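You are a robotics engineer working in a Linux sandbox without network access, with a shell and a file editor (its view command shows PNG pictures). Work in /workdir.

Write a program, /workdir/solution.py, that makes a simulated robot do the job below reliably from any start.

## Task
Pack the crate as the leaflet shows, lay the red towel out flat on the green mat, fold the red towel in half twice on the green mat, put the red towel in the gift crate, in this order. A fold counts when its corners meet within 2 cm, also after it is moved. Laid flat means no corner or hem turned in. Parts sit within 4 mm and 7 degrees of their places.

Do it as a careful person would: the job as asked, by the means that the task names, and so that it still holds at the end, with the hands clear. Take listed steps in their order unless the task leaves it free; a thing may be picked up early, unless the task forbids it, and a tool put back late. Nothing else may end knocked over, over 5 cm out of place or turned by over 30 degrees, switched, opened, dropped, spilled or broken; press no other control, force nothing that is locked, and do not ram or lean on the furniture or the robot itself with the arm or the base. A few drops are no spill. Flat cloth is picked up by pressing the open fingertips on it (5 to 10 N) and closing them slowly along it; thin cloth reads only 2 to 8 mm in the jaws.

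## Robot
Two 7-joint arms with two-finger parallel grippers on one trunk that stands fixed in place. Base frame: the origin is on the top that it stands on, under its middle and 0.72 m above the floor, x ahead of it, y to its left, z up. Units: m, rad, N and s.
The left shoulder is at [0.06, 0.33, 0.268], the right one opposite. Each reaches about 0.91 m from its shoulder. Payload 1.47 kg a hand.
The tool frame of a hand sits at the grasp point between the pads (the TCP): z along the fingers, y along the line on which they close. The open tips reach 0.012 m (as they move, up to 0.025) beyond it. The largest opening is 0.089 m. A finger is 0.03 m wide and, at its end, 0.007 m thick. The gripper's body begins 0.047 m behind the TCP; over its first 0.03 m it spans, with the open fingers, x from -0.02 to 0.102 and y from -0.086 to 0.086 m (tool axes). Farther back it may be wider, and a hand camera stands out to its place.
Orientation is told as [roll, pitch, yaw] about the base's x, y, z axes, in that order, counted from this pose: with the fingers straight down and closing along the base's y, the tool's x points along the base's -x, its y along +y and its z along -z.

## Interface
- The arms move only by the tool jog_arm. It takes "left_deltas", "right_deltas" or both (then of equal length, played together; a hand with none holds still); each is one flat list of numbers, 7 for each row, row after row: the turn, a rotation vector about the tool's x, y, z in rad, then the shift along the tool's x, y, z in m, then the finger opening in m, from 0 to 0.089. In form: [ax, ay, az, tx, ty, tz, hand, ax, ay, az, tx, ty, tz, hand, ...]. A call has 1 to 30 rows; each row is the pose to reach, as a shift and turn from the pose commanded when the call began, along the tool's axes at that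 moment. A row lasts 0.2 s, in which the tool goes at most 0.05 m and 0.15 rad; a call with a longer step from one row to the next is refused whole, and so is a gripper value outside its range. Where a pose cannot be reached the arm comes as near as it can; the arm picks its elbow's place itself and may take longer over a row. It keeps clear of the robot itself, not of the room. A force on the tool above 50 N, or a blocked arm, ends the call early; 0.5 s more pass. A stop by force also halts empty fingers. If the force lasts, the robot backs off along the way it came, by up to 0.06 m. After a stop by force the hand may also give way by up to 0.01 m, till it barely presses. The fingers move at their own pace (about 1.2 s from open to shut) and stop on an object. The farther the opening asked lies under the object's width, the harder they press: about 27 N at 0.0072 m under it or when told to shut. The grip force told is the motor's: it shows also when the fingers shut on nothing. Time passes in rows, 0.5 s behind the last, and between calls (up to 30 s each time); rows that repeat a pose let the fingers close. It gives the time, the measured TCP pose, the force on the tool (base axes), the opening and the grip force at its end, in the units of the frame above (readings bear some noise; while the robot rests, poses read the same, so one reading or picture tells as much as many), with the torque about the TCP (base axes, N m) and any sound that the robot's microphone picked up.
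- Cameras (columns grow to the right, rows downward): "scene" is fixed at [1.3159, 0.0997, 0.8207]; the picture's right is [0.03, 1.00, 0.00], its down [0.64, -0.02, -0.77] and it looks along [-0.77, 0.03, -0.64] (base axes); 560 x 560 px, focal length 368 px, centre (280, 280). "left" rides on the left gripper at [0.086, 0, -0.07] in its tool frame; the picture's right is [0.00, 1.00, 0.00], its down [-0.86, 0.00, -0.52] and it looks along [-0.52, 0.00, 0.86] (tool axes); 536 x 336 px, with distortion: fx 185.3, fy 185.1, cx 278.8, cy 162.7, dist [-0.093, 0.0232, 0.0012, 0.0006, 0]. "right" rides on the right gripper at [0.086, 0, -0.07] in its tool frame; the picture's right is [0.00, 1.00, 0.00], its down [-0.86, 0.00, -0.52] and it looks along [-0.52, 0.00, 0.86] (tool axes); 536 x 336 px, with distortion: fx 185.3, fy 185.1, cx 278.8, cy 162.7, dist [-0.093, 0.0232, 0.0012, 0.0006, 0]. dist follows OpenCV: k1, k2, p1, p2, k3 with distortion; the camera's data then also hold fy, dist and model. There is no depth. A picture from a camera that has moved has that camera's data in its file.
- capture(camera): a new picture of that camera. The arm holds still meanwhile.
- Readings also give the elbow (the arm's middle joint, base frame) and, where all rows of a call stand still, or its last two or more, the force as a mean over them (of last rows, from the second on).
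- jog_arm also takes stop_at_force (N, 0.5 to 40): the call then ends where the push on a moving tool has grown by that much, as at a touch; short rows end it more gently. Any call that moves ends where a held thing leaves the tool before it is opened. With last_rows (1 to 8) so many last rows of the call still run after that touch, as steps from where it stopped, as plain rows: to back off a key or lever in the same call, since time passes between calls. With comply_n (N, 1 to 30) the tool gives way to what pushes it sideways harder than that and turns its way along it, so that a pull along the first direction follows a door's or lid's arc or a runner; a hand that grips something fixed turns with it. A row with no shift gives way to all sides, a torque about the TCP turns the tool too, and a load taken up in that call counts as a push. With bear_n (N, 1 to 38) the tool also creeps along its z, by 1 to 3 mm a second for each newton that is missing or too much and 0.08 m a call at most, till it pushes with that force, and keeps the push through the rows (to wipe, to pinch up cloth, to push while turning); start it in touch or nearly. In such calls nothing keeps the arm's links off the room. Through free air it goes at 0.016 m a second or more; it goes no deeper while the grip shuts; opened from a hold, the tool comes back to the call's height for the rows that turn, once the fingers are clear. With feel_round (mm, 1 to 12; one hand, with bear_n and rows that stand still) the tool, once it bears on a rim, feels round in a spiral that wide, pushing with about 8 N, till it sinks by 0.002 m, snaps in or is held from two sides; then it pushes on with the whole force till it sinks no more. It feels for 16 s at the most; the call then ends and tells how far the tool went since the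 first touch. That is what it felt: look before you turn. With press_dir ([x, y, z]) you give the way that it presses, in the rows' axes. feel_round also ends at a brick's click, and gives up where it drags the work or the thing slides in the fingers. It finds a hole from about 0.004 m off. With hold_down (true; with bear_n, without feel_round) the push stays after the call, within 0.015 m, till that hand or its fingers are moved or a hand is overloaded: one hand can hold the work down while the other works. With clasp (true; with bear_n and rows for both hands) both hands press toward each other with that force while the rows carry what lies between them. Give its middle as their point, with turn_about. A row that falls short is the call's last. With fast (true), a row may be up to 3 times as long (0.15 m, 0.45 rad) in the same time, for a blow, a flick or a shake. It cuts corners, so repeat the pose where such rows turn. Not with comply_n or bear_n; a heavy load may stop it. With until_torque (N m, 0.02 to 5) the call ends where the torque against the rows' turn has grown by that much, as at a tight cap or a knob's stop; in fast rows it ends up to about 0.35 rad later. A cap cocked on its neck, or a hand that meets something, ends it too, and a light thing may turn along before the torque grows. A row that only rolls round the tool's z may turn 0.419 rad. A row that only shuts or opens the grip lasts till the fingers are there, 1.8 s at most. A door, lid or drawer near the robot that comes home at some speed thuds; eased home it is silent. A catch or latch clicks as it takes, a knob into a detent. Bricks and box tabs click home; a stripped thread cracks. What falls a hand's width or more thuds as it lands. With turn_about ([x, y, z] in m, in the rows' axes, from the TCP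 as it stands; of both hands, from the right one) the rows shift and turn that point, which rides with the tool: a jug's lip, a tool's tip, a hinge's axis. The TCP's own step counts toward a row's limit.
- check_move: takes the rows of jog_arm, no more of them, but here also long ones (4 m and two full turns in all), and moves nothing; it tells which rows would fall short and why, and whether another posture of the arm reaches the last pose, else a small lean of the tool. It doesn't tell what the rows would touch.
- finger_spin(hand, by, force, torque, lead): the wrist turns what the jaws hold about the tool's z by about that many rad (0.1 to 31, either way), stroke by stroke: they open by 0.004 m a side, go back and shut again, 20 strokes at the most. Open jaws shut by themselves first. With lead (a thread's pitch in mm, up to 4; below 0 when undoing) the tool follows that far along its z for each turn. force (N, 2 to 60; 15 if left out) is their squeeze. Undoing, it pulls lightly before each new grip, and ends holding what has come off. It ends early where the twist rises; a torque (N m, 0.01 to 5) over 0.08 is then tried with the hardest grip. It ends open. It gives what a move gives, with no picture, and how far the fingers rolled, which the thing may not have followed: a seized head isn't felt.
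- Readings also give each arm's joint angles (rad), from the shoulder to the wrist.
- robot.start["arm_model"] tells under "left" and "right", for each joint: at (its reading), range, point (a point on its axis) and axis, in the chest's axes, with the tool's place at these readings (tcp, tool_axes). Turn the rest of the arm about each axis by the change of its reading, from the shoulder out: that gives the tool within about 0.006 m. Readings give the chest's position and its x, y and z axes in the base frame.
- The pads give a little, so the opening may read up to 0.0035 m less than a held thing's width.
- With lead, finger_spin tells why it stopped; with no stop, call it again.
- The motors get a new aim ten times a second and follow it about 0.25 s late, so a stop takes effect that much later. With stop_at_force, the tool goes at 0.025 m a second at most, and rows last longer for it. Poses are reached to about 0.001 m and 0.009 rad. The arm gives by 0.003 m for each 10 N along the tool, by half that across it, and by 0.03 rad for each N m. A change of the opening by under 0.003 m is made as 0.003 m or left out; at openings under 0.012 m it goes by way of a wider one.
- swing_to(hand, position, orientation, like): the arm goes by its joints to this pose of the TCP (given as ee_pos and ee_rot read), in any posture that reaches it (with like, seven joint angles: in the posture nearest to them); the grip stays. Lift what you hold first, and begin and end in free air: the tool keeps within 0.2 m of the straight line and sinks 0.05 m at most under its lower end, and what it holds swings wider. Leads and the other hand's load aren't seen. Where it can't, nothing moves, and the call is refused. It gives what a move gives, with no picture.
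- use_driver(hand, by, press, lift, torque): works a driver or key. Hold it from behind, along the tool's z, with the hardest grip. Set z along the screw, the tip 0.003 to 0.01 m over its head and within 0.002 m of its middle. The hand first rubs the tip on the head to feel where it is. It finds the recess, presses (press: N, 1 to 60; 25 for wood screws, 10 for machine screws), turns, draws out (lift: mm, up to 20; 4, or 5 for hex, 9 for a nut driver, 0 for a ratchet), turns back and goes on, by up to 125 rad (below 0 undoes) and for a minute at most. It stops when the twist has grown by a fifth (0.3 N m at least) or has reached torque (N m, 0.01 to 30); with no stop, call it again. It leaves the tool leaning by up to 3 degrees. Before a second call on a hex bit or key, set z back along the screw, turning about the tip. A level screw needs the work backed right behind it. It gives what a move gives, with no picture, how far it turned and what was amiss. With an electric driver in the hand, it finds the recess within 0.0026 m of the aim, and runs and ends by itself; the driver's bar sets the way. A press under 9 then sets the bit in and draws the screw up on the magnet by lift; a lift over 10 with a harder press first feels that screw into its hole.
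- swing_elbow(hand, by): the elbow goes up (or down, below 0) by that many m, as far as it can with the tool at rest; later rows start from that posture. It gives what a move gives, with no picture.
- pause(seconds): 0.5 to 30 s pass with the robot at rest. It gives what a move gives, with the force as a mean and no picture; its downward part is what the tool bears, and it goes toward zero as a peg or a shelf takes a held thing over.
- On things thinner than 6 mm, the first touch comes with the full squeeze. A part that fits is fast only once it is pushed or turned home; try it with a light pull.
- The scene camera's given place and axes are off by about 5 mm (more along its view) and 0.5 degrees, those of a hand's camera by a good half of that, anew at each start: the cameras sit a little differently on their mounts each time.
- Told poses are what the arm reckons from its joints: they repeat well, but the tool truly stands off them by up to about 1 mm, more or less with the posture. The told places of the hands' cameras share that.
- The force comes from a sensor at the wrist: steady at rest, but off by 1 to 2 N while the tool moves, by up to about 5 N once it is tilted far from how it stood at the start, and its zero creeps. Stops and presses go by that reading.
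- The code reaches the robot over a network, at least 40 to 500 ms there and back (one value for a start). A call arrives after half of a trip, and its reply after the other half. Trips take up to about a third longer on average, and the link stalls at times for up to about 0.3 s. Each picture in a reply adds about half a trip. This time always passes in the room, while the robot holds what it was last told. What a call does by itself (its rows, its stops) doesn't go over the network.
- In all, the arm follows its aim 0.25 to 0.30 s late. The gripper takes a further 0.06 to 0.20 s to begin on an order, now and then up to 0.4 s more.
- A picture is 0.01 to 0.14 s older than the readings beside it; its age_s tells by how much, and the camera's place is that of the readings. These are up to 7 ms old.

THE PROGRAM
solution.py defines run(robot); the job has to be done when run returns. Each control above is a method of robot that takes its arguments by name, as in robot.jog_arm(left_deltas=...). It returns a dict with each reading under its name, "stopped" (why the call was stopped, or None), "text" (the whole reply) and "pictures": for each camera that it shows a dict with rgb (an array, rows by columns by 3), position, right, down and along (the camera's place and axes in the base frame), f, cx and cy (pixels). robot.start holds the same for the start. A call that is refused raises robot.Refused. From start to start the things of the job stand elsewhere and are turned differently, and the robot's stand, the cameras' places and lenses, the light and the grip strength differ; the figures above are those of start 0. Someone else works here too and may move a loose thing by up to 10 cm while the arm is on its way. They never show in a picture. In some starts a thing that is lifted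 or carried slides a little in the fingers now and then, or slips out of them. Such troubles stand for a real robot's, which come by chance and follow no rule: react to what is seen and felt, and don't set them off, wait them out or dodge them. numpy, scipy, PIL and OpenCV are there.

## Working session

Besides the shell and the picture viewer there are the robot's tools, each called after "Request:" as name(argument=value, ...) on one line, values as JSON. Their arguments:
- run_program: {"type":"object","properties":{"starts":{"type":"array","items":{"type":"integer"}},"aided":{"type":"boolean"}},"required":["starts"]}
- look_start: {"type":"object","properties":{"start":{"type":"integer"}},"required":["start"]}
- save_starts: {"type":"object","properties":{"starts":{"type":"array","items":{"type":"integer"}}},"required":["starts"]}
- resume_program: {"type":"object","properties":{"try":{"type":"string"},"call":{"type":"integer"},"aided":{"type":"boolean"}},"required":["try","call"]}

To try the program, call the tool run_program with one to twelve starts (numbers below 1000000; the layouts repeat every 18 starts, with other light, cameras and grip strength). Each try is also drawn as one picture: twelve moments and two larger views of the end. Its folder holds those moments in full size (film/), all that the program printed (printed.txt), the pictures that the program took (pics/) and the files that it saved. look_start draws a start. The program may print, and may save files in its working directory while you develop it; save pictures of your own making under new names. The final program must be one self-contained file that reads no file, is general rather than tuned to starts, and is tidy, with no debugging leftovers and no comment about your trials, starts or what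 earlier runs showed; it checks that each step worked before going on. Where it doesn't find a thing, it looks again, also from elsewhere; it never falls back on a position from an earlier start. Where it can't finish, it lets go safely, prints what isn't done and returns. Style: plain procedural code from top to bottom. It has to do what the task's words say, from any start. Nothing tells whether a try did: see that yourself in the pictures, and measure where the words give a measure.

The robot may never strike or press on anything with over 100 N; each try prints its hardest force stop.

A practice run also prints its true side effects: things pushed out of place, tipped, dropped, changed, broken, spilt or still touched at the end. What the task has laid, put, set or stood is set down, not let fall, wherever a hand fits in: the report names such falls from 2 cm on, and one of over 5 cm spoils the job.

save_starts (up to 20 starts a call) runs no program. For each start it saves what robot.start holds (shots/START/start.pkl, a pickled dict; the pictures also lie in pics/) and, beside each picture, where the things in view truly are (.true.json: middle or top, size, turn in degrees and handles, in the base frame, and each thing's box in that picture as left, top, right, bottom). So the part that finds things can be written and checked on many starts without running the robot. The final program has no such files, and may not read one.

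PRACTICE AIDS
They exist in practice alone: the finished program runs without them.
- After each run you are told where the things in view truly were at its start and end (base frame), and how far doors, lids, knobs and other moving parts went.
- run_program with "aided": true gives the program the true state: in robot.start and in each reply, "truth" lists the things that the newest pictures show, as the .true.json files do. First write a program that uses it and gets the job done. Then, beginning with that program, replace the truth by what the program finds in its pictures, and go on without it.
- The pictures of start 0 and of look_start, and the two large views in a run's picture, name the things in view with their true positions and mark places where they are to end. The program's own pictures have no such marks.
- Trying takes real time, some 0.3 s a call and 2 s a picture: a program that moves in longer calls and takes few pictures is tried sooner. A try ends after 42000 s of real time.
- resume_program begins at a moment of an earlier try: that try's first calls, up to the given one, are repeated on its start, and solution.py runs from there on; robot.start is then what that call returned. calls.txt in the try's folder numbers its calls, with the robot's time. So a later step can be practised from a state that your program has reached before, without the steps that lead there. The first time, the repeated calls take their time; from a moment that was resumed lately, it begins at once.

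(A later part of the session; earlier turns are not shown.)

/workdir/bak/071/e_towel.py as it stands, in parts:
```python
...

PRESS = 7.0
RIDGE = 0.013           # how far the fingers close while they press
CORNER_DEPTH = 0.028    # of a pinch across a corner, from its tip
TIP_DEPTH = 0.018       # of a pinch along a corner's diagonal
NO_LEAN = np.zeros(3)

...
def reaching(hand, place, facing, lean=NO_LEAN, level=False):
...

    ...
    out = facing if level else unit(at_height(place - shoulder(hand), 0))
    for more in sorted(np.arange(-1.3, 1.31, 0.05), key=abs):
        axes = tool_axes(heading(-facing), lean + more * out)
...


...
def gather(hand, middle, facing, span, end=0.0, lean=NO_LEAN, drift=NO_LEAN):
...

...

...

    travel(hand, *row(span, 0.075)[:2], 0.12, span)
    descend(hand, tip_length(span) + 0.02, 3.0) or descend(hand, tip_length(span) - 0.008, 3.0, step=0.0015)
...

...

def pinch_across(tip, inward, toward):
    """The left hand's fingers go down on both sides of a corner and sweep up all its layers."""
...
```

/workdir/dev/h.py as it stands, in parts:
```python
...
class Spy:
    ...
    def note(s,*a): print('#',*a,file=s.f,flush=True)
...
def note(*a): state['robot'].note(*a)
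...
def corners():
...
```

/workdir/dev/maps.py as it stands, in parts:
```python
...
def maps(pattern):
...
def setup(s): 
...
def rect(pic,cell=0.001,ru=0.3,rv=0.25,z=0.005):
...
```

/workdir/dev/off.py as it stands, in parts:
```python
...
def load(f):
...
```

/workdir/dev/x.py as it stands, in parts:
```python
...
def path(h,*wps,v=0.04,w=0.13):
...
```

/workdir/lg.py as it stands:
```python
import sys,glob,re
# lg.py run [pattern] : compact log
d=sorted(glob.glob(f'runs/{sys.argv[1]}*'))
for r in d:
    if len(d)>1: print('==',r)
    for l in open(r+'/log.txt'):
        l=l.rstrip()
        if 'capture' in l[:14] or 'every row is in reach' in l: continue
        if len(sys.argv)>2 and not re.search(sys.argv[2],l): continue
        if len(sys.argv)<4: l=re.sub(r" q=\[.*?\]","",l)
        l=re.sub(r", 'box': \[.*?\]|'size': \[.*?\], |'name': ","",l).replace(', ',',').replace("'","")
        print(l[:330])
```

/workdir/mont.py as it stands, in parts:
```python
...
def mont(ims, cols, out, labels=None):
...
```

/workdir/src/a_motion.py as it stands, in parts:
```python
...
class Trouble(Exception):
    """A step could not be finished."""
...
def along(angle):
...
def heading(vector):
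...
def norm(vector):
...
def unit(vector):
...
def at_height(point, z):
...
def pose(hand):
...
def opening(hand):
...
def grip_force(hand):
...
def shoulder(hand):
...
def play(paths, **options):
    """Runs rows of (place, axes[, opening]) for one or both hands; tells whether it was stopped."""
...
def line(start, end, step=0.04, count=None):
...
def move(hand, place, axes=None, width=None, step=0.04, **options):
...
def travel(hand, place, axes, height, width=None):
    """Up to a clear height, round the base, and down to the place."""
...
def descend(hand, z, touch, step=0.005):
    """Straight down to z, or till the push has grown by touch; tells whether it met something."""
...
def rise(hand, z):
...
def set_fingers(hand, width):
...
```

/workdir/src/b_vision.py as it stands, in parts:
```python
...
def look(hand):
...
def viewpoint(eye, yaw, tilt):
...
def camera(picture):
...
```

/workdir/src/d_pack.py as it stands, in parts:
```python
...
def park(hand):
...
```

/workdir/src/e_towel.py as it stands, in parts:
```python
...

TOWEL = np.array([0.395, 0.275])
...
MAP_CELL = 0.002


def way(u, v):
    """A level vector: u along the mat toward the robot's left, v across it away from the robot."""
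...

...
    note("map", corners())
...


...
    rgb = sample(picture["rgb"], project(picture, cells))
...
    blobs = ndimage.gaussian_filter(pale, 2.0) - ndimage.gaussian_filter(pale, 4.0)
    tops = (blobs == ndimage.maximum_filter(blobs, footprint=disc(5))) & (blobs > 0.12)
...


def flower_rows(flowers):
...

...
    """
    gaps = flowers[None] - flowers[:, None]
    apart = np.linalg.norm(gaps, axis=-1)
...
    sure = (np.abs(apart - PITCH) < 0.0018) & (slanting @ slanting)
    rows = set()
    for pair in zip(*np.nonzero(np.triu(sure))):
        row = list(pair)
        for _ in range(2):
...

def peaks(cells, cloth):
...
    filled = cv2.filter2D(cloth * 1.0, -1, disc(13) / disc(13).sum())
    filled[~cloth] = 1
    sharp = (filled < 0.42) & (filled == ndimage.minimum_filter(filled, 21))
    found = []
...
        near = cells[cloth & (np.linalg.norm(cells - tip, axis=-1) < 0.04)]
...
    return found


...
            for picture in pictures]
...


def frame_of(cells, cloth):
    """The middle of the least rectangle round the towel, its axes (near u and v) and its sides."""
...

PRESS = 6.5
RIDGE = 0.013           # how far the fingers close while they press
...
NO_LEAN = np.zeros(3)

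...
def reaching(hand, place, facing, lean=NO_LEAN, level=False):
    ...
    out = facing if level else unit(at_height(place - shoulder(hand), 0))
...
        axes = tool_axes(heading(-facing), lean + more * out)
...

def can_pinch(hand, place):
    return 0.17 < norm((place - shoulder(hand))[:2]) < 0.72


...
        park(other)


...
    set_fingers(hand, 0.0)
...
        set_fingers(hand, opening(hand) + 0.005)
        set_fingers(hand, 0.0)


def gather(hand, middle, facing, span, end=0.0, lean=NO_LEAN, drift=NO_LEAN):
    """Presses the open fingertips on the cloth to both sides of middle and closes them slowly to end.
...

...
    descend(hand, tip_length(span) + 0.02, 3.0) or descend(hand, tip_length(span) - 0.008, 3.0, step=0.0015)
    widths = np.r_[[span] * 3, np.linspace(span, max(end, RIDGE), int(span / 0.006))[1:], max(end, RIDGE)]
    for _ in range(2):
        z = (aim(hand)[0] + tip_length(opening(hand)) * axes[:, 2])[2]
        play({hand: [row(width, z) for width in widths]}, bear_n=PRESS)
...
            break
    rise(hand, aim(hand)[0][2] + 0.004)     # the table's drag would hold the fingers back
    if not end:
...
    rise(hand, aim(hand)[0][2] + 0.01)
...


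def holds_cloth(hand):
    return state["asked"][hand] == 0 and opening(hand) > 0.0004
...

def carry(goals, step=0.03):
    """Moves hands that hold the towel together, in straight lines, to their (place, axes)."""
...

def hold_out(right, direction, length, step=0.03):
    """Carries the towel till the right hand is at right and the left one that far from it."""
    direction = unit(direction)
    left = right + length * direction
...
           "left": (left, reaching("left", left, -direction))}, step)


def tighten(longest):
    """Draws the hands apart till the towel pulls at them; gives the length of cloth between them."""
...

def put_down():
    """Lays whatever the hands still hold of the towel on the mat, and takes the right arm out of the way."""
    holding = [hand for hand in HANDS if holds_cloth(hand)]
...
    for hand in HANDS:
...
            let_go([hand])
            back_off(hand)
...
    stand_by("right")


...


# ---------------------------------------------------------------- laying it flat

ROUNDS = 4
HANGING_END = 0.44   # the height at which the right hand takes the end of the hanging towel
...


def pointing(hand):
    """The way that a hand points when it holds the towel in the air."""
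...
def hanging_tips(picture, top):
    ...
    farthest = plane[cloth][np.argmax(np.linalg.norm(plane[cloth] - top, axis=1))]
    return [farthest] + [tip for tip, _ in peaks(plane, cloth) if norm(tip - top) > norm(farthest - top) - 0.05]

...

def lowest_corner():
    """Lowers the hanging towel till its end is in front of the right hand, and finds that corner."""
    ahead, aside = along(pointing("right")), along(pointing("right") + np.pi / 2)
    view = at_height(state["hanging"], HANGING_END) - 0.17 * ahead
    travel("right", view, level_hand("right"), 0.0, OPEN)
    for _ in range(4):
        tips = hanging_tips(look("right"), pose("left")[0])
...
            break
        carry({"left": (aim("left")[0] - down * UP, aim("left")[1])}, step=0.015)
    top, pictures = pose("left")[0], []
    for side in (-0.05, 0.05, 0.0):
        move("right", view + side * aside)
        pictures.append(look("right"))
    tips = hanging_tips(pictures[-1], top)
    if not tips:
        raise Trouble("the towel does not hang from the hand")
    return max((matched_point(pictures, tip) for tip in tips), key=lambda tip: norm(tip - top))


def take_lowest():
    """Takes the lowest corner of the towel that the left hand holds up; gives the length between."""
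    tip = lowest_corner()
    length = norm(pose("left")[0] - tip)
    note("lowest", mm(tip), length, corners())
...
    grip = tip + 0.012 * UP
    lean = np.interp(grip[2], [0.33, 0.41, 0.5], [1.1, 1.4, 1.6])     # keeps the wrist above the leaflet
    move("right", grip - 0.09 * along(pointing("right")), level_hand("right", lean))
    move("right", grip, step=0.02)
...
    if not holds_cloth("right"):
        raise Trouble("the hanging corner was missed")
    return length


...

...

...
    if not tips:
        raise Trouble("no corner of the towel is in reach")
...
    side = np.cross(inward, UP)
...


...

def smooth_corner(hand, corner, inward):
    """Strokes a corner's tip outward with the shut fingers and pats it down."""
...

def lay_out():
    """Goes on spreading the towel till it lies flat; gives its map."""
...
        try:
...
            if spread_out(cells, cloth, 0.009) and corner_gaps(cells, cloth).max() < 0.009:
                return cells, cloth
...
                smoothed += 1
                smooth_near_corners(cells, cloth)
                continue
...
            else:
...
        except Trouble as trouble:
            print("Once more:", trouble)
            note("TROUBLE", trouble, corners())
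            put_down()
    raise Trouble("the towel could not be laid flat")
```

```bash
cd /workdir; rm -f .gitignore; mkdir -p bak/071 && cp src/*.py bak/071/; python - <<'EOF'
s=open('src/e_towel.py').read()
def cut(s,a,b,new):
    i=s.index(a); j=s.index(b,i) if b else len(s); return s[:i]+new+s[j:]
s=cut(s,'TOWEL = np.array','def way(','''TOWEL = np.array([0.395, 0.275])
ROW_LENGTH = 14      # flowers in a row; the rows run along the long hems
PITCH, ROW_SPACING = TOWEL / (ROW_LENGTH, 9)
MAP_CELL = 0.002


''')
s=cut(s,'def towel_map','def peaks','''def towel_map(aside=0.0):
    """A grid on the table, the towel's part of it and the picture, taken by the left hand from above."""
    centre = on_mat(0, 0.02)
    eye = at_height(centre, 0.36) + way(aside, 0)
    make_room("left", eye)
    travel("left", *viewpoint(eye, heading(way(0, -1)), 0.2), 0.2, OPEN)
    cells, picture = grid(centre, 0.4, MAP_CELL) + (MAT_TOP + 0.002) * UP, look("left")
    cloth = cloth_on(picture, cells)
    if cloth.sum() * MAP_CELL ** 2 < 0.005:
        raise Trouble("the towel is not in sight")
    note("map", corners())
    return cells, cloth, picture


def flowers_on(cells, cloth, picture):
    rgb = sample(picture["rgb"], project(picture, cells))
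    pale = rgb[..., 1] / (rgb[..., 0] + 10)
    low, high = np.percentile(pale[cloth], [25, 97])
    pale = np.clip((pale - low) / (high - low), 0, 1) * cloth
    blobs = ndimage.gaussian_filter(pale, 2.0) - ndimage.gaussian_filter(pale, 4.0)
    tops = (blobs == ndimage.maximum_filter(blobs, footprint=disc(5))) & (blobs > 0.12)
    weights = np.maximum(blobs, 0)[..., None] ** 2
    sums = cv2.filter2D(np.dstack([cells * weights, weights]), -1, disc(3) * 1.0)[tops]
    return sums[:, :3] / sums[:, 3:]


def flower_rows(flowers):
    """The unbroken pieces of the pattern's rows, each from right to left.

    A row is told from a slanting line of flowers where the cloth lies smooth, and followed on from there.
    """
    gaps = flowers[None] - flowers[:, None]
    apart = np.linalg.norm(gaps, axis=-1)
    slanting = np.abs(apart - np.hypot(PITCH / 2, ROW_SPACING)) < 0.0022
    sure = (np.abs(apart - PITCH) < 0.0018) & (slanting @ slanting)
    rows = set()
    for pair in zip(*np.nonzero(np.triu(sure))):
        row = list(pair)
        for _ in range(2):
            while len(row) < ROW_LENGTH:
                ahead = unit(gaps[row[-min(3, len(row))], row[-1]])
                misses = np.linalg.norm(gaps[row[-1]] - (PITCH - 0.002) * ahead, axis=1)
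                if misses.min() > 0.0065:
                    break
                row.append(np.argmin(misses))
            row.reverse()
        if sure[row[1:], row[:-1]].sum() > 2:
            rows.add(tuple(row if gaps[row[0], row[-1]] @ way(1, 0.5) > 0 else row[::-1]))
    return [flowers[list(row)] for row in sorted(rows)]


def hem_side(row, flowers):
    """1 if no row lies beside this one on its far side, -1 if none does on its near side, else 0."""
    across = np.cross(np.diff(row, axis=0), UP) * ROW_SPACING / PITCH
    far, near = (np.linalg.norm(((row[1:] + row[:-1]) / 2 + side * across)[:, None] - flowers, axis=-1)
                 .min(1) < 0.007 for side in (1, -1))
    return int(far.mean() < 0.25) or -int(near.mean() < 0.25)


''')
s=cut(s,'def peaks','def frame_of','''def peaks(cells, cloth):
    """The sharp points of the towel's outline, each with the way into the cloth and its angle."""
    filled = cv2.filter2D(cloth * 1.0, -1, disc(13) / disc(13).sum())
    filled[~cloth] = 1
    sharp = (filled < 0.42) & (filled == ndimage.minimum_filter(filled, 21))
    found = []
    for tip, share in zip(cells[sharp], filled[sharp]):
        near = cells[cloth & (np.linalg.norm(cells - tip, axis=-1) < 0.04)]
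        found.append((tip, unit(near.mean(0) - tip), 2 * np.pi * (share - 0.04)))
    return found


def height_at(place, pictures):
    """The height at which both pictures show the same pattern, for what the first shows at a place."""
    eye = camera(pictures[0])[0]
    heights = np.arange(0, 0.08, 0.003)
    patch = (grid(place, 0.018, MAP_CELL) + place[2] * UP).reshape(-1, 3)
    patches = eye + (1 - heights / eye[2])[:, None, None] * (patch - eye)
    reds = [sample(cv2.GaussianBlur(coloured(picture, "red") * 1.0, (0, 0), 1.0), project(picture, patches))
            for picture in pictures]
    return heights[np.argmin(((reds[0] - reds[1]) ** 2).sum(1))]


''')
s=s.replace('''CORNER_DEPTH = 0.028    # of a pinch across a corner, from its tip
TIP_DEPTH = 0.018       # of a pinch along a corner's diagonal
''','''TIP_DEPTH = 0.016       # of a pinch along a corner's diagonal
''').replace("PRESS = 7.0","PRESS = 6.5")
s=s.replace("for more in sorted(np.arange(-1.3, 1.31, 0.05), key=abs):","for more in sorted(np.arange(-1.3, 1.31, 0.05), key=lambda more: abs(more - 0.01)):")
s=cut(s,'def can_pinch','def gather','''def can_pinch(hand, place):
    return 0.17 < norm((place - shoulder(hand))[:2]) < 0.72


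def make_room(hand, place):
    """Sends the other hand away if it is idle and near a place that this one is to go to."""
    other = HANDS[hand == "left"]
    if not holds_cloth(other) and norm((aim(other)[0] - place)[:2]) < 0.27:
        back_off(other)
        park(other)


def shut_on_cloth(hand):
    """Fingers that meet a thick fold stop too soon; a second bite holds it firmly."""
    set_fingers(hand, 0.0)
    if grip_force(hand) < 18:
        set_fingers(hand, opening(hand) + 0.005)
        set_fingers(hand, 0.0)


''')
s=cut(s,'    travel(hand, *row(span, 0.075)','def holds_cloth','''    make_room(hand, middle)
    travel(hand, *row(span, 0.085)[:2], 0.12, span)
    descend(hand, tip_length(span) + 0.02, 3.0) or descend(hand, tip_length(span) - 0.008, 3.0, step=0.0015)
    widths = np.r_[[span] * 3, np.linspace(span, max(end, RIDGE), int(span / 0.006))[1:], max(end, RIDGE)]
    for _ in range(2):
        z = (aim(hand)[0] + tip_length(opening(hand)) * axes[:, 2])[2]
        play({hand: [row(width, z) for width in widths]}, bear_n=PRESS)
        widths = widths[widths < opening(hand) - 0.004]
        if "left the tool" not in (state["now"]["stopped"] or "") or not len(widths):
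            break
    rise(hand, aim(hand)[0][2] + 0.004)     # the table's drag would hold the fingers back
    if not end:
        shut_on_cloth(hand)
    rise(hand, aim(hand)[0][2] + 0.01)
    note("gathered", hand, mm(middle), opening(hand), grip_force(hand))


''')
s=cut(s,'def pinch_across','def carry','')
s=cut(s,'def hold_out','def tighten','''def hold_out(right, direction, length, step=0.03):
    """Carries the towel till the right hand is at right and the left one that far from it."""
    direction = unit(direction)
    left = right + length * direction
    carry({"right": (right, reaching("right", right, state["facing"] * direction)),
           "left": (left, reaching("left", left, -direction))}, step)


''')
s=cut(s,'def put_down','def pointing','''def put_down():
    """Lays whatever the hands still hold of the towel on the mat, and takes the right arm out of the way."""
    holding = [hand for hand in HANDS if holds_cloth(hand)]
    if len(holding) == 2:
        middle = (aim("left")[0] + aim("right")[0]) / 2
        play({hand: line(aim(hand), (aim(hand)[0] + on_mat(-0.05, -0.02, 0.08) - middle, aim(hand)[1]))
              for hand in HANDS}, stop_at_force=15.0)
    for hand in HANDS:
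        if holding != [hand]:
            let_go([hand])
            back_off(hand)
    if len(holding) == 1:
        drag_out(holding[0])
    stand_by("right")


def drag_out(hand):
    """Trails the towel down along the mat with one hand, so that its lowest corner comes to lie free."""
    start, end = (on_mat(-0.14, 0.04), on_mat(0.17, 0.08)) if hand == "left" else (on_mat(0, 0.04), on_mat(-0.15, -0.2))
    facing = way(0, 1) if hand == "left" else way(1, 0)
    make_room(hand, start)
    for place in (at_height(start, max(0.25, aim(hand)[0][2] / 2)), at_height(start, 0.2), at_height(end, 0.07)):
        travel(hand, place, reaching(hand, place, facing), 0.0)
    let_go([hand], 0.06)


# ---------------------------------------------------------------- laying it flat

HANGING_END = 0.44   # the height at which the right hand takes the end of the hanging towel
NEAR_HEM = -0.118    # where the flat towel begins, across the mat from its middle


''')
s=cut(s,'def lowest_corner','def take_lowest','''def lowest_corner():
    """Lowers the hanging towel till its end is in front of the right hand, and finds that corner."""
    ahead, aside = along(pointing("right")), along(pointing("right") + np.pi / 2)
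    view = at_height(state["hanging"], HANGING_END) - 0.17 * ahead
    travel("right", view, level_hand("right"), 0.0, OPEN)
    for _ in range(4):
        tips = hanging_tips(look("right"), pose("left")[0])
        down = min(tips[0][2] - HANGING_END if tips else 0.12, aim("left")[0][2] - HANGING_END - 0.2)
        if down < 0.025:
            break
        carry({"left": (aim("left")[0] - down * UP, aim("left")[1])}, step=0.015)
    top, pictures = pose("left")[0], []
    for side in (-0.05, 0.05, 0.0):
        move("right", view + side * aside)
        pictures.append(look("right"))
    tips = hanging_tips(pictures[-1], top)
    if not tips:
        raise Trouble("the towel does not hang from the hand")
    return max((matched_point(pictures, tip) for tip in tips), key=lambda tip: norm(tip - top))


''')
s=cut(s,'def take_lowest','def smooth_corner','''def take_lowest():
    """Takes the lowest corner of the towel that the left hand holds up; gives the length between."""
    tip = lowest_corner()
    length = norm(pose("left")[0] - tip)
    note("lowest", mm(tip), length, corners())
    if length < 0.28:
        raise Trouble("the towel hangs in a bunch")
    grip = tip + 0.012 * UP
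    lean = np.interp(grip[2], [0.33, 0.41, 0.5], [1.1, 1.4, 1.6])     # keeps the wrist above the leaflet
    move("right", grip - 0.09 * along(pointing("right")), level_hand("right", lean))
    move("right", grip, step=0.02)
    shut_on_cloth("right")
    if not holds_cloth("right"):
        raise Trouble("the hanging corner was missed")
    return length


def take_free_corner(cells, cloth, picture):
    """The left hand takes the point of the outline that is most like a corner lying alone on the mat."""
    pictures = [picture, towel_map(0.09)[2]]

    def doubt(peak):
        tip, inward, angle = peak
        note("tip", mm(tip), round(angle, 2), height_at(tip + 0.012 * inward, pictures))
        return (height_at(tip + 0.012 * inward, pictures) + 0.02 * abs(angle - np.pi / 2)
                - 0.1 * norm(tip - cells[cloth].mean(0)) + 0.002 * state["chance"].normal())

    tips = [peak for peak in peaks(cells, cloth) if can_pinch("left", peak[0] + TIP_DEPTH * peak[1])]
    if not tips:
        raise Trouble("no corner of the towel is in reach")
    tip, inward, _ = min(tips, key=doubt)
    side = np.cross(inward, UP)
    pinch("left", tip + TIP_DEPTH * inward, side * np.sign(side @ (tip - shoulder("left"))), 0.05)


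def lay_down(right, direction, length, drag):
    """Drags the towel down toward the robot, over that way, till the right hand is at right; lets go."""
    back = np.cross(unit(direction), UP)
    for far, z, step in ((drag, drag + 0.1, 0.03), (drag, drag, 0.02), (0.05, 0.065, 0.02), (0.0, 0.038, 0.01)):
        hold_out(at_height(right + far * back, z), direction, length, step)
    note("laid", corners())
    let_go(width=0.05)
    back_off("left")
    stand_by("right")


def stretch_out(view):
    """Lifts the towel by a corner, takes the one that then hangs lowest, and lays it down between the two."""
    take_free_corner(*view)
    travel("left", at_height(state["hanging"], 0.87), level_hand("left", 1.55), 0.5)
    state["now"] = state["robot"].pause(seconds=2.0)
    length = take_lowest() - 0.02
    state["facing"], direction = 1, way(0.85, 0.53)
    hold_out(on_mat(-0.27, 0.0, 0.38), direction, length)
    length = tighten(min(length + 0.15, norm(TOWEL) + 0.02)) - 0.01
    lay_down(on_mat(-0.02, -0.08) - (length - 0.2) * direction, direction, length, 0.22)


def row_grips(row, side):
    """Where the right and the left hand take a row: just inside its ends, and clear of a hem beside it."""
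    inward = unit(row[2] - row[0]), unit(row[-3] - row[-1])
    return [end + 0.008 * toward - 0.013 * side * sign * np.cross(toward, UP)
            for end, toward, sign in zip(row[[0, -1]], inward, (1, -1))]


def can_take(right, left):
    """Whether both hands reach their places without the right one coming under the left arm."""
    arm = at_height(left - shoulder("left"), 0)
    out = at_height(right - shoulder("left"), 0)
    clear = norm(out - np.clip(out @ arm / (arm @ arm), 0, 1) * arm) > 0.15 and np.cross(out, arm)[2] > 0
    roomy = norm(left - right) > 0.3 or norm(arm) > 0.21 and unit(left - right) @ way(1, 0) > 0.45
    return clear and roomy and can_pinch("right", right) and can_pinch("left", left)


def best_row(flowers):
    """The longest piece of a row that the hands can take, with its hem's side; a hem counts for more."""
    pieces = [(row[first:last], side) for row in flower_rows(flowers) for side in [hem_side(row, flowers)]
              for first in range(len(row)) for last in range(first + 8, len(row) + 1)]
    pieces = [piece for piece in pieces if can_take(*row_grips(*piece))]
    return max(pieces, default=([], 0), key=lambda piece: len(piece[0]) + 1.5 * abs(piece[1])
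               + 5 * piece[0].mean(0) @ way(-0.4, 0.9))


def lay_by_row(row, side):
    """Hangs the towel up by a row of flowers and lays it down again, with more of it open than before.

    Held by a whole hem, it goes to its place on the mat; else to where both hands reach its far hem.
    """
    right, left = row_grips(row, side)
    length = (len(row) - 1) * PITCH - 0.028
    state["facing"] = 1 if length > 0.27 else -1       # hands close together leave no room for both cameras
    note("row", len(row), side, mm(right), mm(left))
    pinch("left", left, unit(row[-3] - row[-1]), 0.046)
    pinch("right", right, state["facing"] * unit(row[2] - row[0]), 0.046)
    direction = way(0.9, 0.435)
    carry({hand: (at_height(aim(hand)[0], 0.2), aim(hand)[1]) for hand in HANDS})
    hold_out(on_mat(-0.19, -0.03, 0.3), unit(left - right) + direction, length)
    hold_out(on_mat(-0.19, 0.0, 0.38), direction, length)
    length = tighten(length + 0.06)
    if len(row) == ROW_LENGTH and side > 0:
        lay_down(on_mat(-length / 2, NEAR_HEM + 0.035), way(1, 0), length, 0.255)
    else:
        lay_down(on_mat(0.225, -0.038) - (length + min(0.05, (0.35 - length) / 2)) * direction, direction, length, 0.25)


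def draw_nearer(cells, cloth, corner):
    """The right hand drags the towel toward itself till a far corner comes within its reach."""
    inner = cells[cv2.erode(cloth.astype(np.uint8), disc(14)) > 0]
    inner = inner[np.linalg.norm((inner - shoulder("right"))[:, :2], axis=1) < 0.7]
    if not len(inner):
        raise Trouble("the right hand cannot reach the towel")
    place = inner[np.argmin(np.linalg.norm(inner - corner, axis=1))]
    note("nearer", mm(place), mm(corner))
    pinch("right", place, way(1, 0), 0.045)
    out = at_height(corner - shoulder("right"), 0)
    goal = at_height(place - (norm(out) - 0.68) * unit(out), 0.04)
    carry({"right": (goal, reaching("right", goal, way(1, 0)))}, step=0.015)
    let_go(["right"])
    stand_by("right")


''')
s=cut(s,'def lay_out',None,'''def lay_out():
    """Goes on spreading the towel till it lies flat; gives its map."""
    smoothed, longest, idle = 0, 0, 0
    for _ in range(ROUNDS):
        try:
            view = cells, cloth, _ = towel_map()
            if spread_out(cells, cloth, 0.009) and corner_gaps(cells, cloth).max() < 0.009:
                return cells, cloth
            if spread_out(cells, cloth, np.array([0.02, 0.07])) and smoothed < 2:
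                smoothed += 1
                smooth_near_corners(cells, cloth)
                continue
            smoothed, flowers = 0, flowers_on(*view)
            row, side = best_row(flowers)
            hems = [hem for hem in flower_rows(flowers) if len(hem) == ROW_LENGTH and hem_side(hem, flowers) > 0]
            longest, idle = max(longest, len(row)), 0 if len(row) > longest else idle + 1
            if hems and not can_pinch("right", row_grips(hems[0], 1)[0]):
                draw_nearer(cells, cloth, hems[0][0])
            elif len(row) and idle < 5:
                lay_by_row(row, side)
            else:
                longest, idle = 0, 0
                stretch_out(view)
        except Trouble as trouble:
            print("Once more:", trouble)
            note("TROUBLE", trouble, corners())
            put_down()
    raise Trouble("the towel could not be laid flat")
''')
s=s.replace("HANGING_END = 0.44   # the height at which the right hand takes the end of the hanging towel\nNEAR_HEM","ROUNDS = 4\nHANGING_END = 0.44   # the height at which the right hand takes the end of the hanging towel\nNEAR_HEM")
open('src/e_towel.py','w').write(s)
EOF
cat > dev/rows.py <<'EOF'
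from maps import *
state['shoulder']={'left':np.array([.06,.33,.268]),'right':np.array([.06,-.33,.268])}
def draw(s,f,C=0.002,ru=0.3,rv=0.24):
    setup(s); pic=load(f); P,im=rect(pic,C,ru,rv)
    cells=grid(on_mat(0,0.02),0.4,MAP_CELL)+0.005*UP; cloth=cloth_on(pic,cells); F=flowers_on(cells,cloth,pic); R=sorted(flower_rows(F),key=len,reverse=True)
    px=lambda p:(int(round((ru-(p-on_mat(0,0.02))@way(1,0))/C)),int(round((rv-(p-on_mat(0,0.02))@way(0,1))/C)))
    for r in R[:3]:
        if len(r)>5: cv2.polylines(im,[np.array([px(p) for p in r])],False,(0,200,255),1,cv2.LINE_AA)
    row,side=best_row(F)
    if len(row):
        cv2.polylines(im,[np.array([px(p) for p in row])],False,(255,0,0),1,cv2.LINE_AA)
        for g in row_grips(row,side): cv2.circle(im,px(g),4,(255,0,0),2)
    return im,f"{[len(r) for r in R[:2]]} {len(row)},{side}"
if __name__=='__main__':
    ims=[];labs=[]; a=int(sys.argv[2]) if len(sys.argv)>2 else 0; cols=int(sys.argv[3]) if len(sys.argv)>3 else 5
    L=[x for x in maps(sys.argv[1]) if len(sys.argv)<5 or re.search(sys.argv[4],x[2])]; print(len(L))
    for s,f,n in L[a:a+25]:
        m=re.search(r"', ([01]\.\d+)",n); im,t=draw(s,f)
        ims.append(im); labs.append(f"{f.split('/')[3][:3]}_{s}:{os.path.basename(f)[:3]} {m.group(1) if m else ''} {t}")
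    mont(ims,cols,'/workdir/viz/a.png',labs)
EOF
cd dev; python rows.py '0[67][0189]_*' 25 5 "', 0\.[4-8]"
```

```text
46
```

View /workdir/viz/a.png

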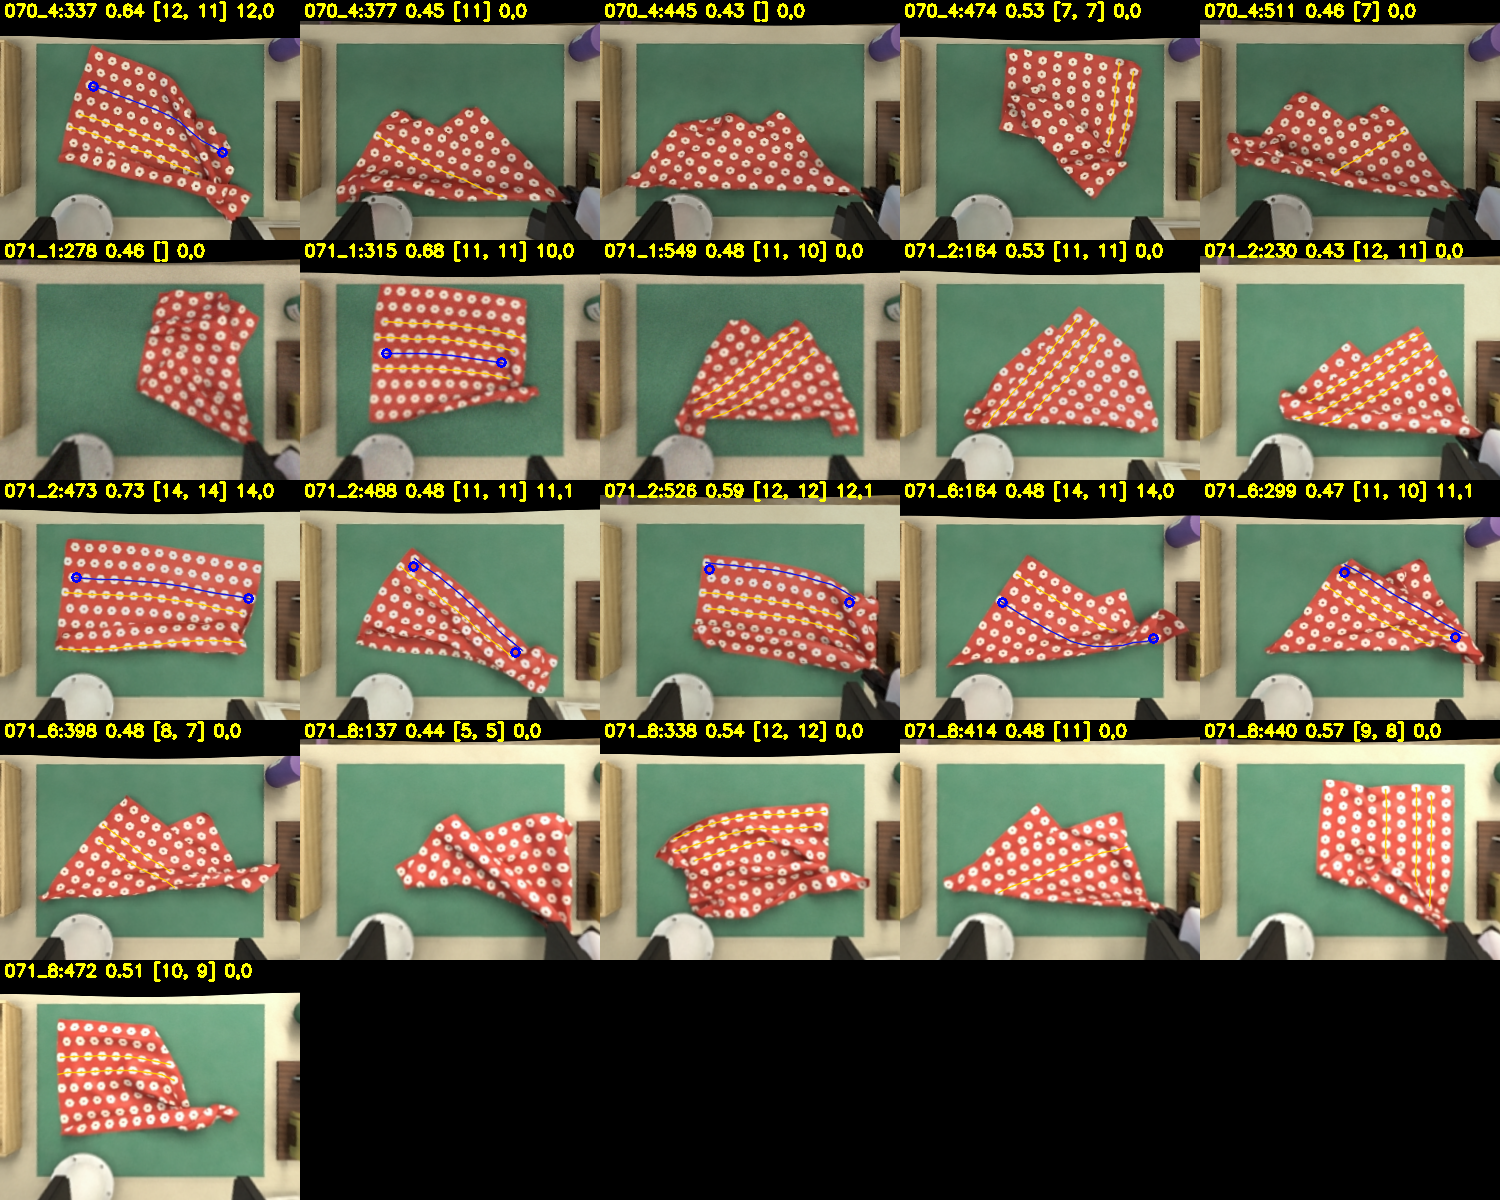

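```bash
cd /workdir; python -c "
import sys; sys.path.insert(0,'/workdir')
from dev.h import *; print('ok')"; cat solution.py
```

```text
ok
import sys; sys.path.insert(0,'/workdir')
from dev.h import *
@guarded
def run(robot):
    r=bare(robot)
    m=lay_out(); f=frame_of(*m); note('FLAT',mm(f[0]),f[2],corners())
```

Request:
run_program(starts=[1], aided=true)

```text
start 1: the program ran to its end; ended at 180 s after 79 calls; force stops 0; side effects: gc towel is still touched; picture: runs/072_start1/film.png
truly, at the start (base frame, m): long divider middle [0.544, 0.057, 0.031], turned -135.0 degrees; short divider middle [0.47, 0.067, 0.031], turned -135.0 degrees; short divider middle [0.428, 0.11, 0.031], turned -135.0 degrees; greeting board middle [0.527, 0.166, 0.049], turned 135.0 degrees; tea tin middle [0.587, 0.246, 0.035], turned -74.0 degrees; candle tin middle [0.721, 0.116, 0.031], turned 111.0 degrees; cocoa tin middle [0.589, -0.099, 0.033], turned 148.0 degrees; red towel middle [0.315, 0.428, 0.024], its own corners [[0.346, 0.415, 0.004], [0.229, 0.489, 0.004], [0.356, 0.358, 0.047], [0.421, 0.341, 0.004]], 22% lying open; green mat top [0.29, 0.368, 0.003], turned 135.0 degrees; gift crate top [0.064, 0.686, 0.005], turned 135.0 degrees; gift crate leaflet middle [0.364, -0.171, 0.133], turned 135.0 degrees
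truly, at the end (base frame, m): long divider middle [0.544, 0.057, 0.031], turned -135.0 degrees; short divider middle [0.47, 0.067, 0.031], turned -135.0 degrees; short divider middle [0.428, 0.11, 0.031], turned -135.0 degrees; greeting board middle [0.527, 0.166, 0.049], turned 135.0 degrees; tea tin middle [0.587, 0.246, 0.035], turned -74.0 degrees; candle tin middle [0.721, 0.116, 0.031], turned 111.0 degrees; cocoa tin middle [0.589, -0.099, 0.033], turned 148.0 degrees; red towel middle [0.433, 0.249, 0.677], its own corners [[0.387, 0.216, 0.462], [0.397, 0.252, 0.638], [0.396, 0.248, 0.85], [0.424, 0.322, 0.565]], 10% lying open; green mat top [0.29, 0.368, 0.003], turned 135.0 degrees; gift crate top [0.064, 0.686, 0.005], turned 135.0 degrees
Once more: the left hand did not get hold of the towel
Once more: the left hand did not get hold of the towel
```

```bash
cd /workdir; python lg.py 072 | tail -n +22 | sed -E 's/ r=\[[^]]*\]//; s/ T=\[[^]]*\]//' | cut -c1-200
```

```text
# map ((-6,73,1) (129,42,1) (-54,40,44) (-112,74,1),0.22,0.061)
# tip (129,44,2) 2.36 0.051000000000000004
# tip (159,74,2) 1.78 0.015
# tip (64,5,2) 2.23 0.042
# tip (136,111,2) 2.11 0.027
# tip (-108,76,2) 1.81 0.0
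# tip (-62,125,2) 2.23 0.018000000000000002
34 jog_a t=76.1 (3) l n=9 p=[0.4081,0.3556,0.108] F=[0.0,-0.2,-0.1] w=0.0501 g=0.1
35 jog_a t=80.0 (7) l n=14 p=[0.4084,0.3561,0.0433] F=[0.0,-0.1,-0.2] w=0.0501 g=0.0 {stop_at_force: 3.0}
36 jog_a t=82.4 (13) l n=19 p=[0.4091,0.3558,0.0373] F=[0.1,-0.1,0.0] w=0.0501 g=0.0 {stop_at_force: 3.0} ["stopped in row 7 (left hand): the force on the tool changed by as much as was asked; the com
37 jog_a t=87.1 (22) l n=11 p=[0.4081,0.356,0.0303] F=[-2.6,1.6,7.7] w=0.0129 g=1.4 {bear_n: 6.5}
38 jog_a t=88.4 (6) l n=1 p=[0.4078,0.355,0.0315] F=[-0.1,-0.2,0.3] w=0.0123 g=0.2
39 jog_a t=89.8 (6) l n=1 p=[0.4077,0.355,0.0315] F=[-0.1,-0.4,-0.2] w=0.0 g=20.4
40 jog_a t=91.0 (2) l n=1 p=[0.4078,0.3559,0.0421] F=[0.0,0.0,0.0] w=0.0 g=20.2
# gathered left (-93,75,2) 0.0 20.2
# TROUBLE the left hand did not get hold of the towel ((-12,69,1) (128,43,1) (-62,42,23) (-112,73,1),0.22,0.059)
41 jog_a t=92.8 (5) l n=1 p=[0.4077,0.3559,0.0419] F=[0.0,-0.3,-0.1] w=0.04 g=0.1
42 jog_a t=94.5 (8) l n=3 p=[0.4073,0.3559,0.1122] F=[-0.1,-0.2,0.0] w=0.04 g=0.0
43 jog_a t=97.2 (2) r n=1 p=[0.3785,-0.4154,0.3397] F=[0.3,0.0,0.0] w=0.0403 g=0.0
44 jog_a t=98.9 (2) r n=3 p=[0.3778,-0.4152,0.41] F=[0.0,0.0,0.2] w=0.0403 g=0.1
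45 jog_a t=103.0 (4) r n=15 p=[0.3886,0.0465,0.3404] F=[0.0,-0.5,-0.3] w=0.0403 g=0.2
46 jog_a t=105.7 (3) l n=8 p=[0.254,0.3329,0.2726] F=[0.2,-0.2,0.0] w=0.0888 g=0.1
# map ((-12,69,1) (128,43,1) (-62,43,23) (-112,73,1),0.22,0.059)
48 jog_a t=108.4 (2) l n=3 p=[0.1904,0.397,0.2729] F=[0.3,-0.1,-0.2] w=0.0888 g=0.1
49 swing t=109.9 (1) l n=0 p=[0.1907,0.3969,0.273] F=[0.0,-0.3,-0.2] w=0.0888 g=0.1 {by: 0.3} [left hand out of reach,approached as far as the arm can: row 1]
# map ((-12,69,1) (128,43,1) (-62,43,23) (-112,73,1),0.22,0.059)
# tip (129,44,2) 2.19 0.0
# tip (155,73,2) 1.99 0.006
# tip (53,2,2) 2.25 0.042
# tip (135,112,2) 2.09 0.024
# tip (-8,-5,2) 2.37 0.024
# tip (-82,29,2) 1.94 0.009000000000000001
# tip (-108,70,2) 1.85 0.0
# tip (-69,129,2) 1.83 0.015
51 jog_a t=113.8 (3) l n=9 p=[0.4052,0.353,0.1075] F=[0.1,-0.3,0.1] w=0.0501 g=0.1
52 jog_a t=117.4 (5) l n=13 p=[0.405,0.3533,0.0425] F=[0.2,-0.2,0.1] w=0.0501 g=0.0 {stop_at_force: 3.0}
53 jog_a t=120.6 (17) l n=19 p=[0.4053,0.3531,0.0305] F=[0.4,-0.1,2.1] w=0.0501 g=0.0 {stop_at_force: 3.0} ["stopped in row 11 (left hand): the force on the tool changed by as much as was asked; the c
54 jog_a t=125.4 (29) l n=11 p=[0.4061,0.354,0.0323] F=[-2.2,2.2,6.5] w=0.0132 g=1.1 {bear_n: 6.5}
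55 jog_a t=126.7 (8) l n=1 p=[0.4059,0.3531,0.0344] F=[0.1,0.0,0.2] w=0.0129 g=0.4
56 jog_a t=128.1 (7) l n=1 p=[0.4059,0.3532,0.0344] F=[0.3,-0.1,0.1] w=0.0 g=22.6
57 jog_a t=129.3 (2) l n=1 p=[0.4054,0.3532,0.0444] F=[0.2,-0.2,0.1] w=0.0 g=22.9
# gathered left (-93,71,2) 0.0 22.9
# TROUBLE the left hand did not get hold of the towel ((-13,70,1) (129,44,4) (-74,43,12) (-112,73,1),0.23,0.06)
58 jog_a t=131.2 (2) l n=1 p=[0.4055,0.3531,0.0443] F=[0.3,-0.3,0.1] w=0.04 g=0.1
59 jog_a t=132.9 (2) l n=3 p=[0.4051,0.3532,0.1148] F=[0.5,0.0,-0.1] w=0.04 g=0.0
60 jog_a t=134.1 (1) r n=1 p=[0.3883,0.0464,0.3406] F=[0.2,-0.2,0.0] w=0.0403 g=0.1
61 jog_a t=135.7 (1) r n=3 p=[0.3883,0.0457,0.4104] F=[0.3,0.1,-0.3] w=0.0403 g=0.0
62 jog_a t=137.1 (2) r n=2 p=[0.3878,0.0463,0.3413] F=[-0.3,0.0,0.4] w=0.0403 g=0.0
63 jog_a t=139.9 (3) l n=8 p=[0.2535,0.3332,0.2726] F=[0.3,-0.1,0.0] w=0.0888 g=0.0
# map ((-13,70,1) (129,44,4) (-74,43,12) (-112,73,1),0.23,0.06)
65 jog_a t=142.3 (2) l n=3 p=[0.1903,0.3969,0.2734] F=[0.2,-0.1,0.0] w=0.0888 g=0.0
66 swing t=143.8 (1) l n=0 p=[0.1905,0.3969,0.2732] F=[0.2,0.0,-0.1] w=0.0888 g=0.2 {by: 0.3} [left hand out of reach,approached as far as the arm can: row 1]
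# map ((-13,70,1) (129,44,4) (-74,43,12) (-112,73,1),0.23,0.06)
# tip (132,47,2) 1.99 0.006
# tip (150,68,2) 2.09 0.012
# tip (94,32,2) 2.19 0.027
# tip (60,9,2) 2.18 0.045
# tip (121,115,2) 2.26 0.021
# tip (-11,-5,2) 2.34 0.024
# tip (-90,26,2) 1.74 0.006
# tip (-108,76,2) 1.78 0.0
# tip (-87,125,2) 1.66 0.012
68 jog_a t=147.5 (3) l n=9 p=[0.408,0.3548,0.1083] F=[0.0,-0.2,0.0] w=0.0501 g=0.0
69 jog_a t=151.3 (4) l n=14 p=[0.4083,0.3547,0.0439] F=[0.3,0.0,0.0] w=0.0501 g=0.1 {stop_at_force: 3.0}
70 jog_a t=154.6 (14) l n=19 p=[0.4091,0.3547,0.0305] F=[-0.2,-0.2,2.1] w=0.0501 g=0.7 {stop_at_force: 3.0} ["stopped in row 12 (left hand): the force on the tool changed by as much as was asked; the 
71 jog_a t=159.5 (35) l n=11 p=[0.4085,0.355,0.0326] F=[-2.2,1.8,7.8] w=0.0129 g=2.5 {bear_n: 6.5}
72 jog_a t=160.8 (10) l n=1 p=[0.4082,0.3542,0.034] F=[0.2,0.8,1.0] w=0.012 g=0.2
73 jog_a t=162.8 (11) l n=1 p=[0.4081,0.3543,0.0345] F=[0.2,-0.1,0.5] w=0.0017 g=28.2
74 jog_a t=164.1 (7) l n=1 p=[0.4079,0.3542,0.0443] F=[0.3,-0.1,-0.1] w=0.0017 g=28.2
# gathered left (-93,74,2) 0.0017 28.2
75 jog_a t=171.1 (34) l n=30 p=[0.4083,0.2877,0.8324] F=[0.0,0.2,0.1] w=0.0017 g=27.4
76 jog_a t=172.6 (7) l n=2 p=[0.4078,0.2794,0.8696] F=[-0.3,0.3,0.4] w=0.0017 g=28.1
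77 pause t=175.7 (12) l n=0 p=[0.4075,0.2799,0.8695] F=[-0.6,0.5,0.3] w=0.0017 g=27.9 {seconds: 2.0}
77 pause t=175.7 (12) r n=0 p=[0.3885,0.0463,0.3399] F=[0.4,0.0,-0.1] w=0.0403 g=0.0 {seconds: 2.0}
78 jog_a t=179.1 (15) r n=11 p=[0.3254,0.129,0.4389] F=[0.9,-0.6,-0.5] w=0.0888 g=0.2
# FAILED ValueError(too many values to unpack (expected 2)) [(run,6),(lay_out,1431),(stretch_out,1293),(take_lowest,1244)]
```

```bash
cd /workdir; python - <<'EOF'
s=open('src/e_towel.py').read()
s=s.replace("[tip for tip, _ in peaks(plane, cloth)","[tip for tip, *_ in peaks(plane, cloth)")
s=s.replace('''    side = np.cross(inward, UP)
    pinch("left", tip + TIP_DEPTH * inward, side * np.sign(side @ (tip - shoulder("left"))), 0.05)
''','''    pinch("left", tip + TIP_DEPTH * inward, inward * np.sign(inward @ (tip - shoulder("left"))), 0.075)
''').replace("TIP_DEPTH = 0.016       # of a pinch along a corner's diagonal","TIP_DEPTH = 0.018       # of a pinch across a corner, from its tip")
s=s.replace('''        note("tip", mm(tip), round(angle, 2), height_at(tip + 0.012 * inward, pictures))\n''','')
s=s.replace('''            let_go([hand])
            back_off(hand)
    if len(holding) == 1:''','''            if aim(hand)[0][2] < SAFE_HEIGHT - 0.01 or opening(hand) < 0.03:
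                let_go([hand])
            back_off(hand)
    if len(holding) == 1:''')
open('src/e_towel.py','w').write(s)
EOF
python -m pyflakes --version 2>/dev/null; cat > dev/lint.py <<'EOF'
import ast,sys,builtins,glob
src=open(sys.argv[1]).read() if len(sys.argv)>1 else '\n\n'.join(open(f).read() for f in sorted(glob.glob('/workdir/src/*.py')))
t=ast.parse(src); top=set()
for n in t.body:
    if isinstance(n,(ast.FunctionDef,ast.ClassDef)): top.add(n.name)
    elif isinstance(n,(ast.Import,ast.ImportFrom)): top|={a.asname or a.name for a in n.names}
    else: top|={x.id for x in ast.walk(n) if isinstance(x,ast.Name) and isinstance(x.ctx,ast.Store)}
used=set(); und=set()
for n in t.body:
    loc={x.id for x in ast.walk(n) if isinstance(x,ast.Name) and isinstance(x.ctx,ast.Store)}|{x.arg for x in ast.walk(n) if isinstance(x,ast.arg)}|{x.name for x in ast.walk(n) if isinstance(x,(ast.FunctionDef,ast.ExceptHandler))}
    ld={x.id for x in ast.walk(n) if isinstance(x,ast.Name) and isinstance(x.ctx,ast.Load)}
    used|=ld; und|=ld-loc-top-set(dir(builtins))
    if isinstance(n,ast.FunctionDef) and (loc-{n.name})&top: print('shadows',n.name,(loc-{n.name})&top)
print('undefined',und); print('unused',top-used); print('long',[i+1 for i,l in enumerate(src.split('\n')) if len(l)>120])
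EOF
python dev/lint.py
```

```text
undefined {'thing', 'mm', 'note', 'corners'}
unused {'spot_tin', 'put_tin', 'take_tin', 'spot_crate', 'put_board', 'board_yaws', 'measure_boards', 'take_board', 'lay_out', 'measure_crate', 'survey'}
long [813, 881]
```

Request:
run_program(starts=[1,2], aided=true)

```text
start 1: the program ran to its end; ended at 419 s after 177 calls; force stops 0; side effects: none; picture: runs/073_start1/film.png
truly, at the start (base frame, m): long divider middle [0.544, 0.057, 0.031], turned -135.0 degrees; short divider middle [0.47, 0.067, 0.031], turned -135.0 degrees; short divider middle [0.428, 0.11, 0.031], turned -135.0 degrees; greeting board middle [0.527, 0.166, 0.049], turned 135.0 degrees; tea tin middle [0.587, 0.246, 0.035], turned -74.0 degrees; candle tin middle [0.721, 0.116, 0.031], turned 111.0 degrees; cocoa tin middle [0.589, -0.099, 0.033], turned 148.0 degrees; red towel middle [0.315, 0.428, 0.024], its own corners [[0.346, 0.415, 0.004], [0.229, 0.489, 0.004], [0.356, 0.358, 0.047], [0.421, 0.341, 0.004]], 22% lying open; green mat top [0.29, 0.368, 0.003], turned 135.0 degrees; gift crate top [0.064, 0.686, 0.005], turned 135.0 degrees; gift crate leaflet middle [0.364, -0.171, 0.133], turned 135.0 degrees
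truly, at the end (base frame, m): long divider middle [0.544, 0.057, 0.031], turned -135.0 degrees; short divider middle [0.47, 0.067, 0.031], turned -135.0 degrees; short divider middle [0.428, 0.11, 0.031], turned -135.0 degrees; greeting board middle [0.527, 0.166, 0.049], turned 135.0 degrees; tea tin middle [0.587, 0.246, 0.035], turned -74.0 degrees; candle tin middle [0.721, 0.116, 0.031], turned 111.0 degrees; cocoa tin middle [0.589, -0.099, 0.033], turned 148.0 degrees; red towel middle [0.245, 0.362, 0.01], its own corners [[0.151, 0.57, 0.021], [0.399, 0.322, 0.006], [0.208, 0.128, 0.006], [0.347, 0.465, 0.01]], 51% lying open; green mat top [0.29, 0.368, 0.003], turned 135.0 degrees; gift crate top [0.064, 0.686, 0.005], turned 135.0 degrees; gift crate middle [0.032, 0.654, 0.021], turned 135.0 degrees; gift crate leaflet middle [0.364, -0.171, 0.133], turned 135.0 degrees
Once more: the right hand cannot reach the towel

start 2: the program ran to its end; ended at 252 s after 124 calls; force stops 0; side effects: none; picture: runs/073_start2/film.png
truly, at the start (base frame, m): long divider middle [0.544, 0.056, 0.031], turned -135.0 degrees; short divider middle [0.47, 0.067, 0.031], turned -135.0 degrees; short divider middle [0.428, 0.11, 0.031], turned -135.0 degrees; greeting board middle [0.527, 0.166, 0.049], turned 135.0 degrees; tea tin middle [0.655, 0.223, 0.035], turned 138.0 degrees; candle tin middle [0.712, 0.157, 0.031], turned -137.0 degrees; cocoa tin middle [0.63, -0.013, 0.033], turned -48.0 degrees; red towel middle [0.321, 0.337, 0.024], its own corners [[0.337, 0.36, 0.01], [0.214, 0.341, 0.004], [0.396, 0.326, 0.04], [0.473, 0.302, 0.004]], 24% lying open; green mat top [0.29, 0.368, 0.003], turned 135.0 degrees; gift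 crate top [0.064, 0.686, 0.005], turned 135.0 degrees; gift crate leaflet middle [0.38, -0.133, 0.133], turned 132.0 degrees
truly, at the end (base frame, m): long divider middle [0.544, 0.056, 0.031], turned -135.0 degrees; short divider middle [0.47, 0.067, 0.031], turned -135.0 degrees; short divider middle [0.428, 0.11, 0.031], turned -135.0 degrees; greeting board middle [0.527, 0.166, 0.049], turned 135.0 degrees; tea tin middle [0.655, 0.223, 0.035], turned 138.0 degrees; candle tin middle [0.712, 0.157, 0.031], turned -137.0 degrees; cocoa tin middle [0.63, -0.013, 0.033], turned -48.0 degrees; red towel middle [0.291, 0.365, 0.005], its own corners [[0.091, 0.436, 0.005], [0.381, 0.188, 0.021], [0.525, 0.327, 0.004], [0.227, 0.587, 0.015]], 86% lying open; green mat top [0.29, 0.368, 0.003], turned 135.0 degrees; gift crate top [0.064, 0.686, 0.005], turned 135.0 degrees; gift crate leaflet middle [0.363, -0.147, 0.133], turned 137.0 degrees
Once more: the left arm could not go where it was sent
Once more: the left arm could not go where it was sent
```

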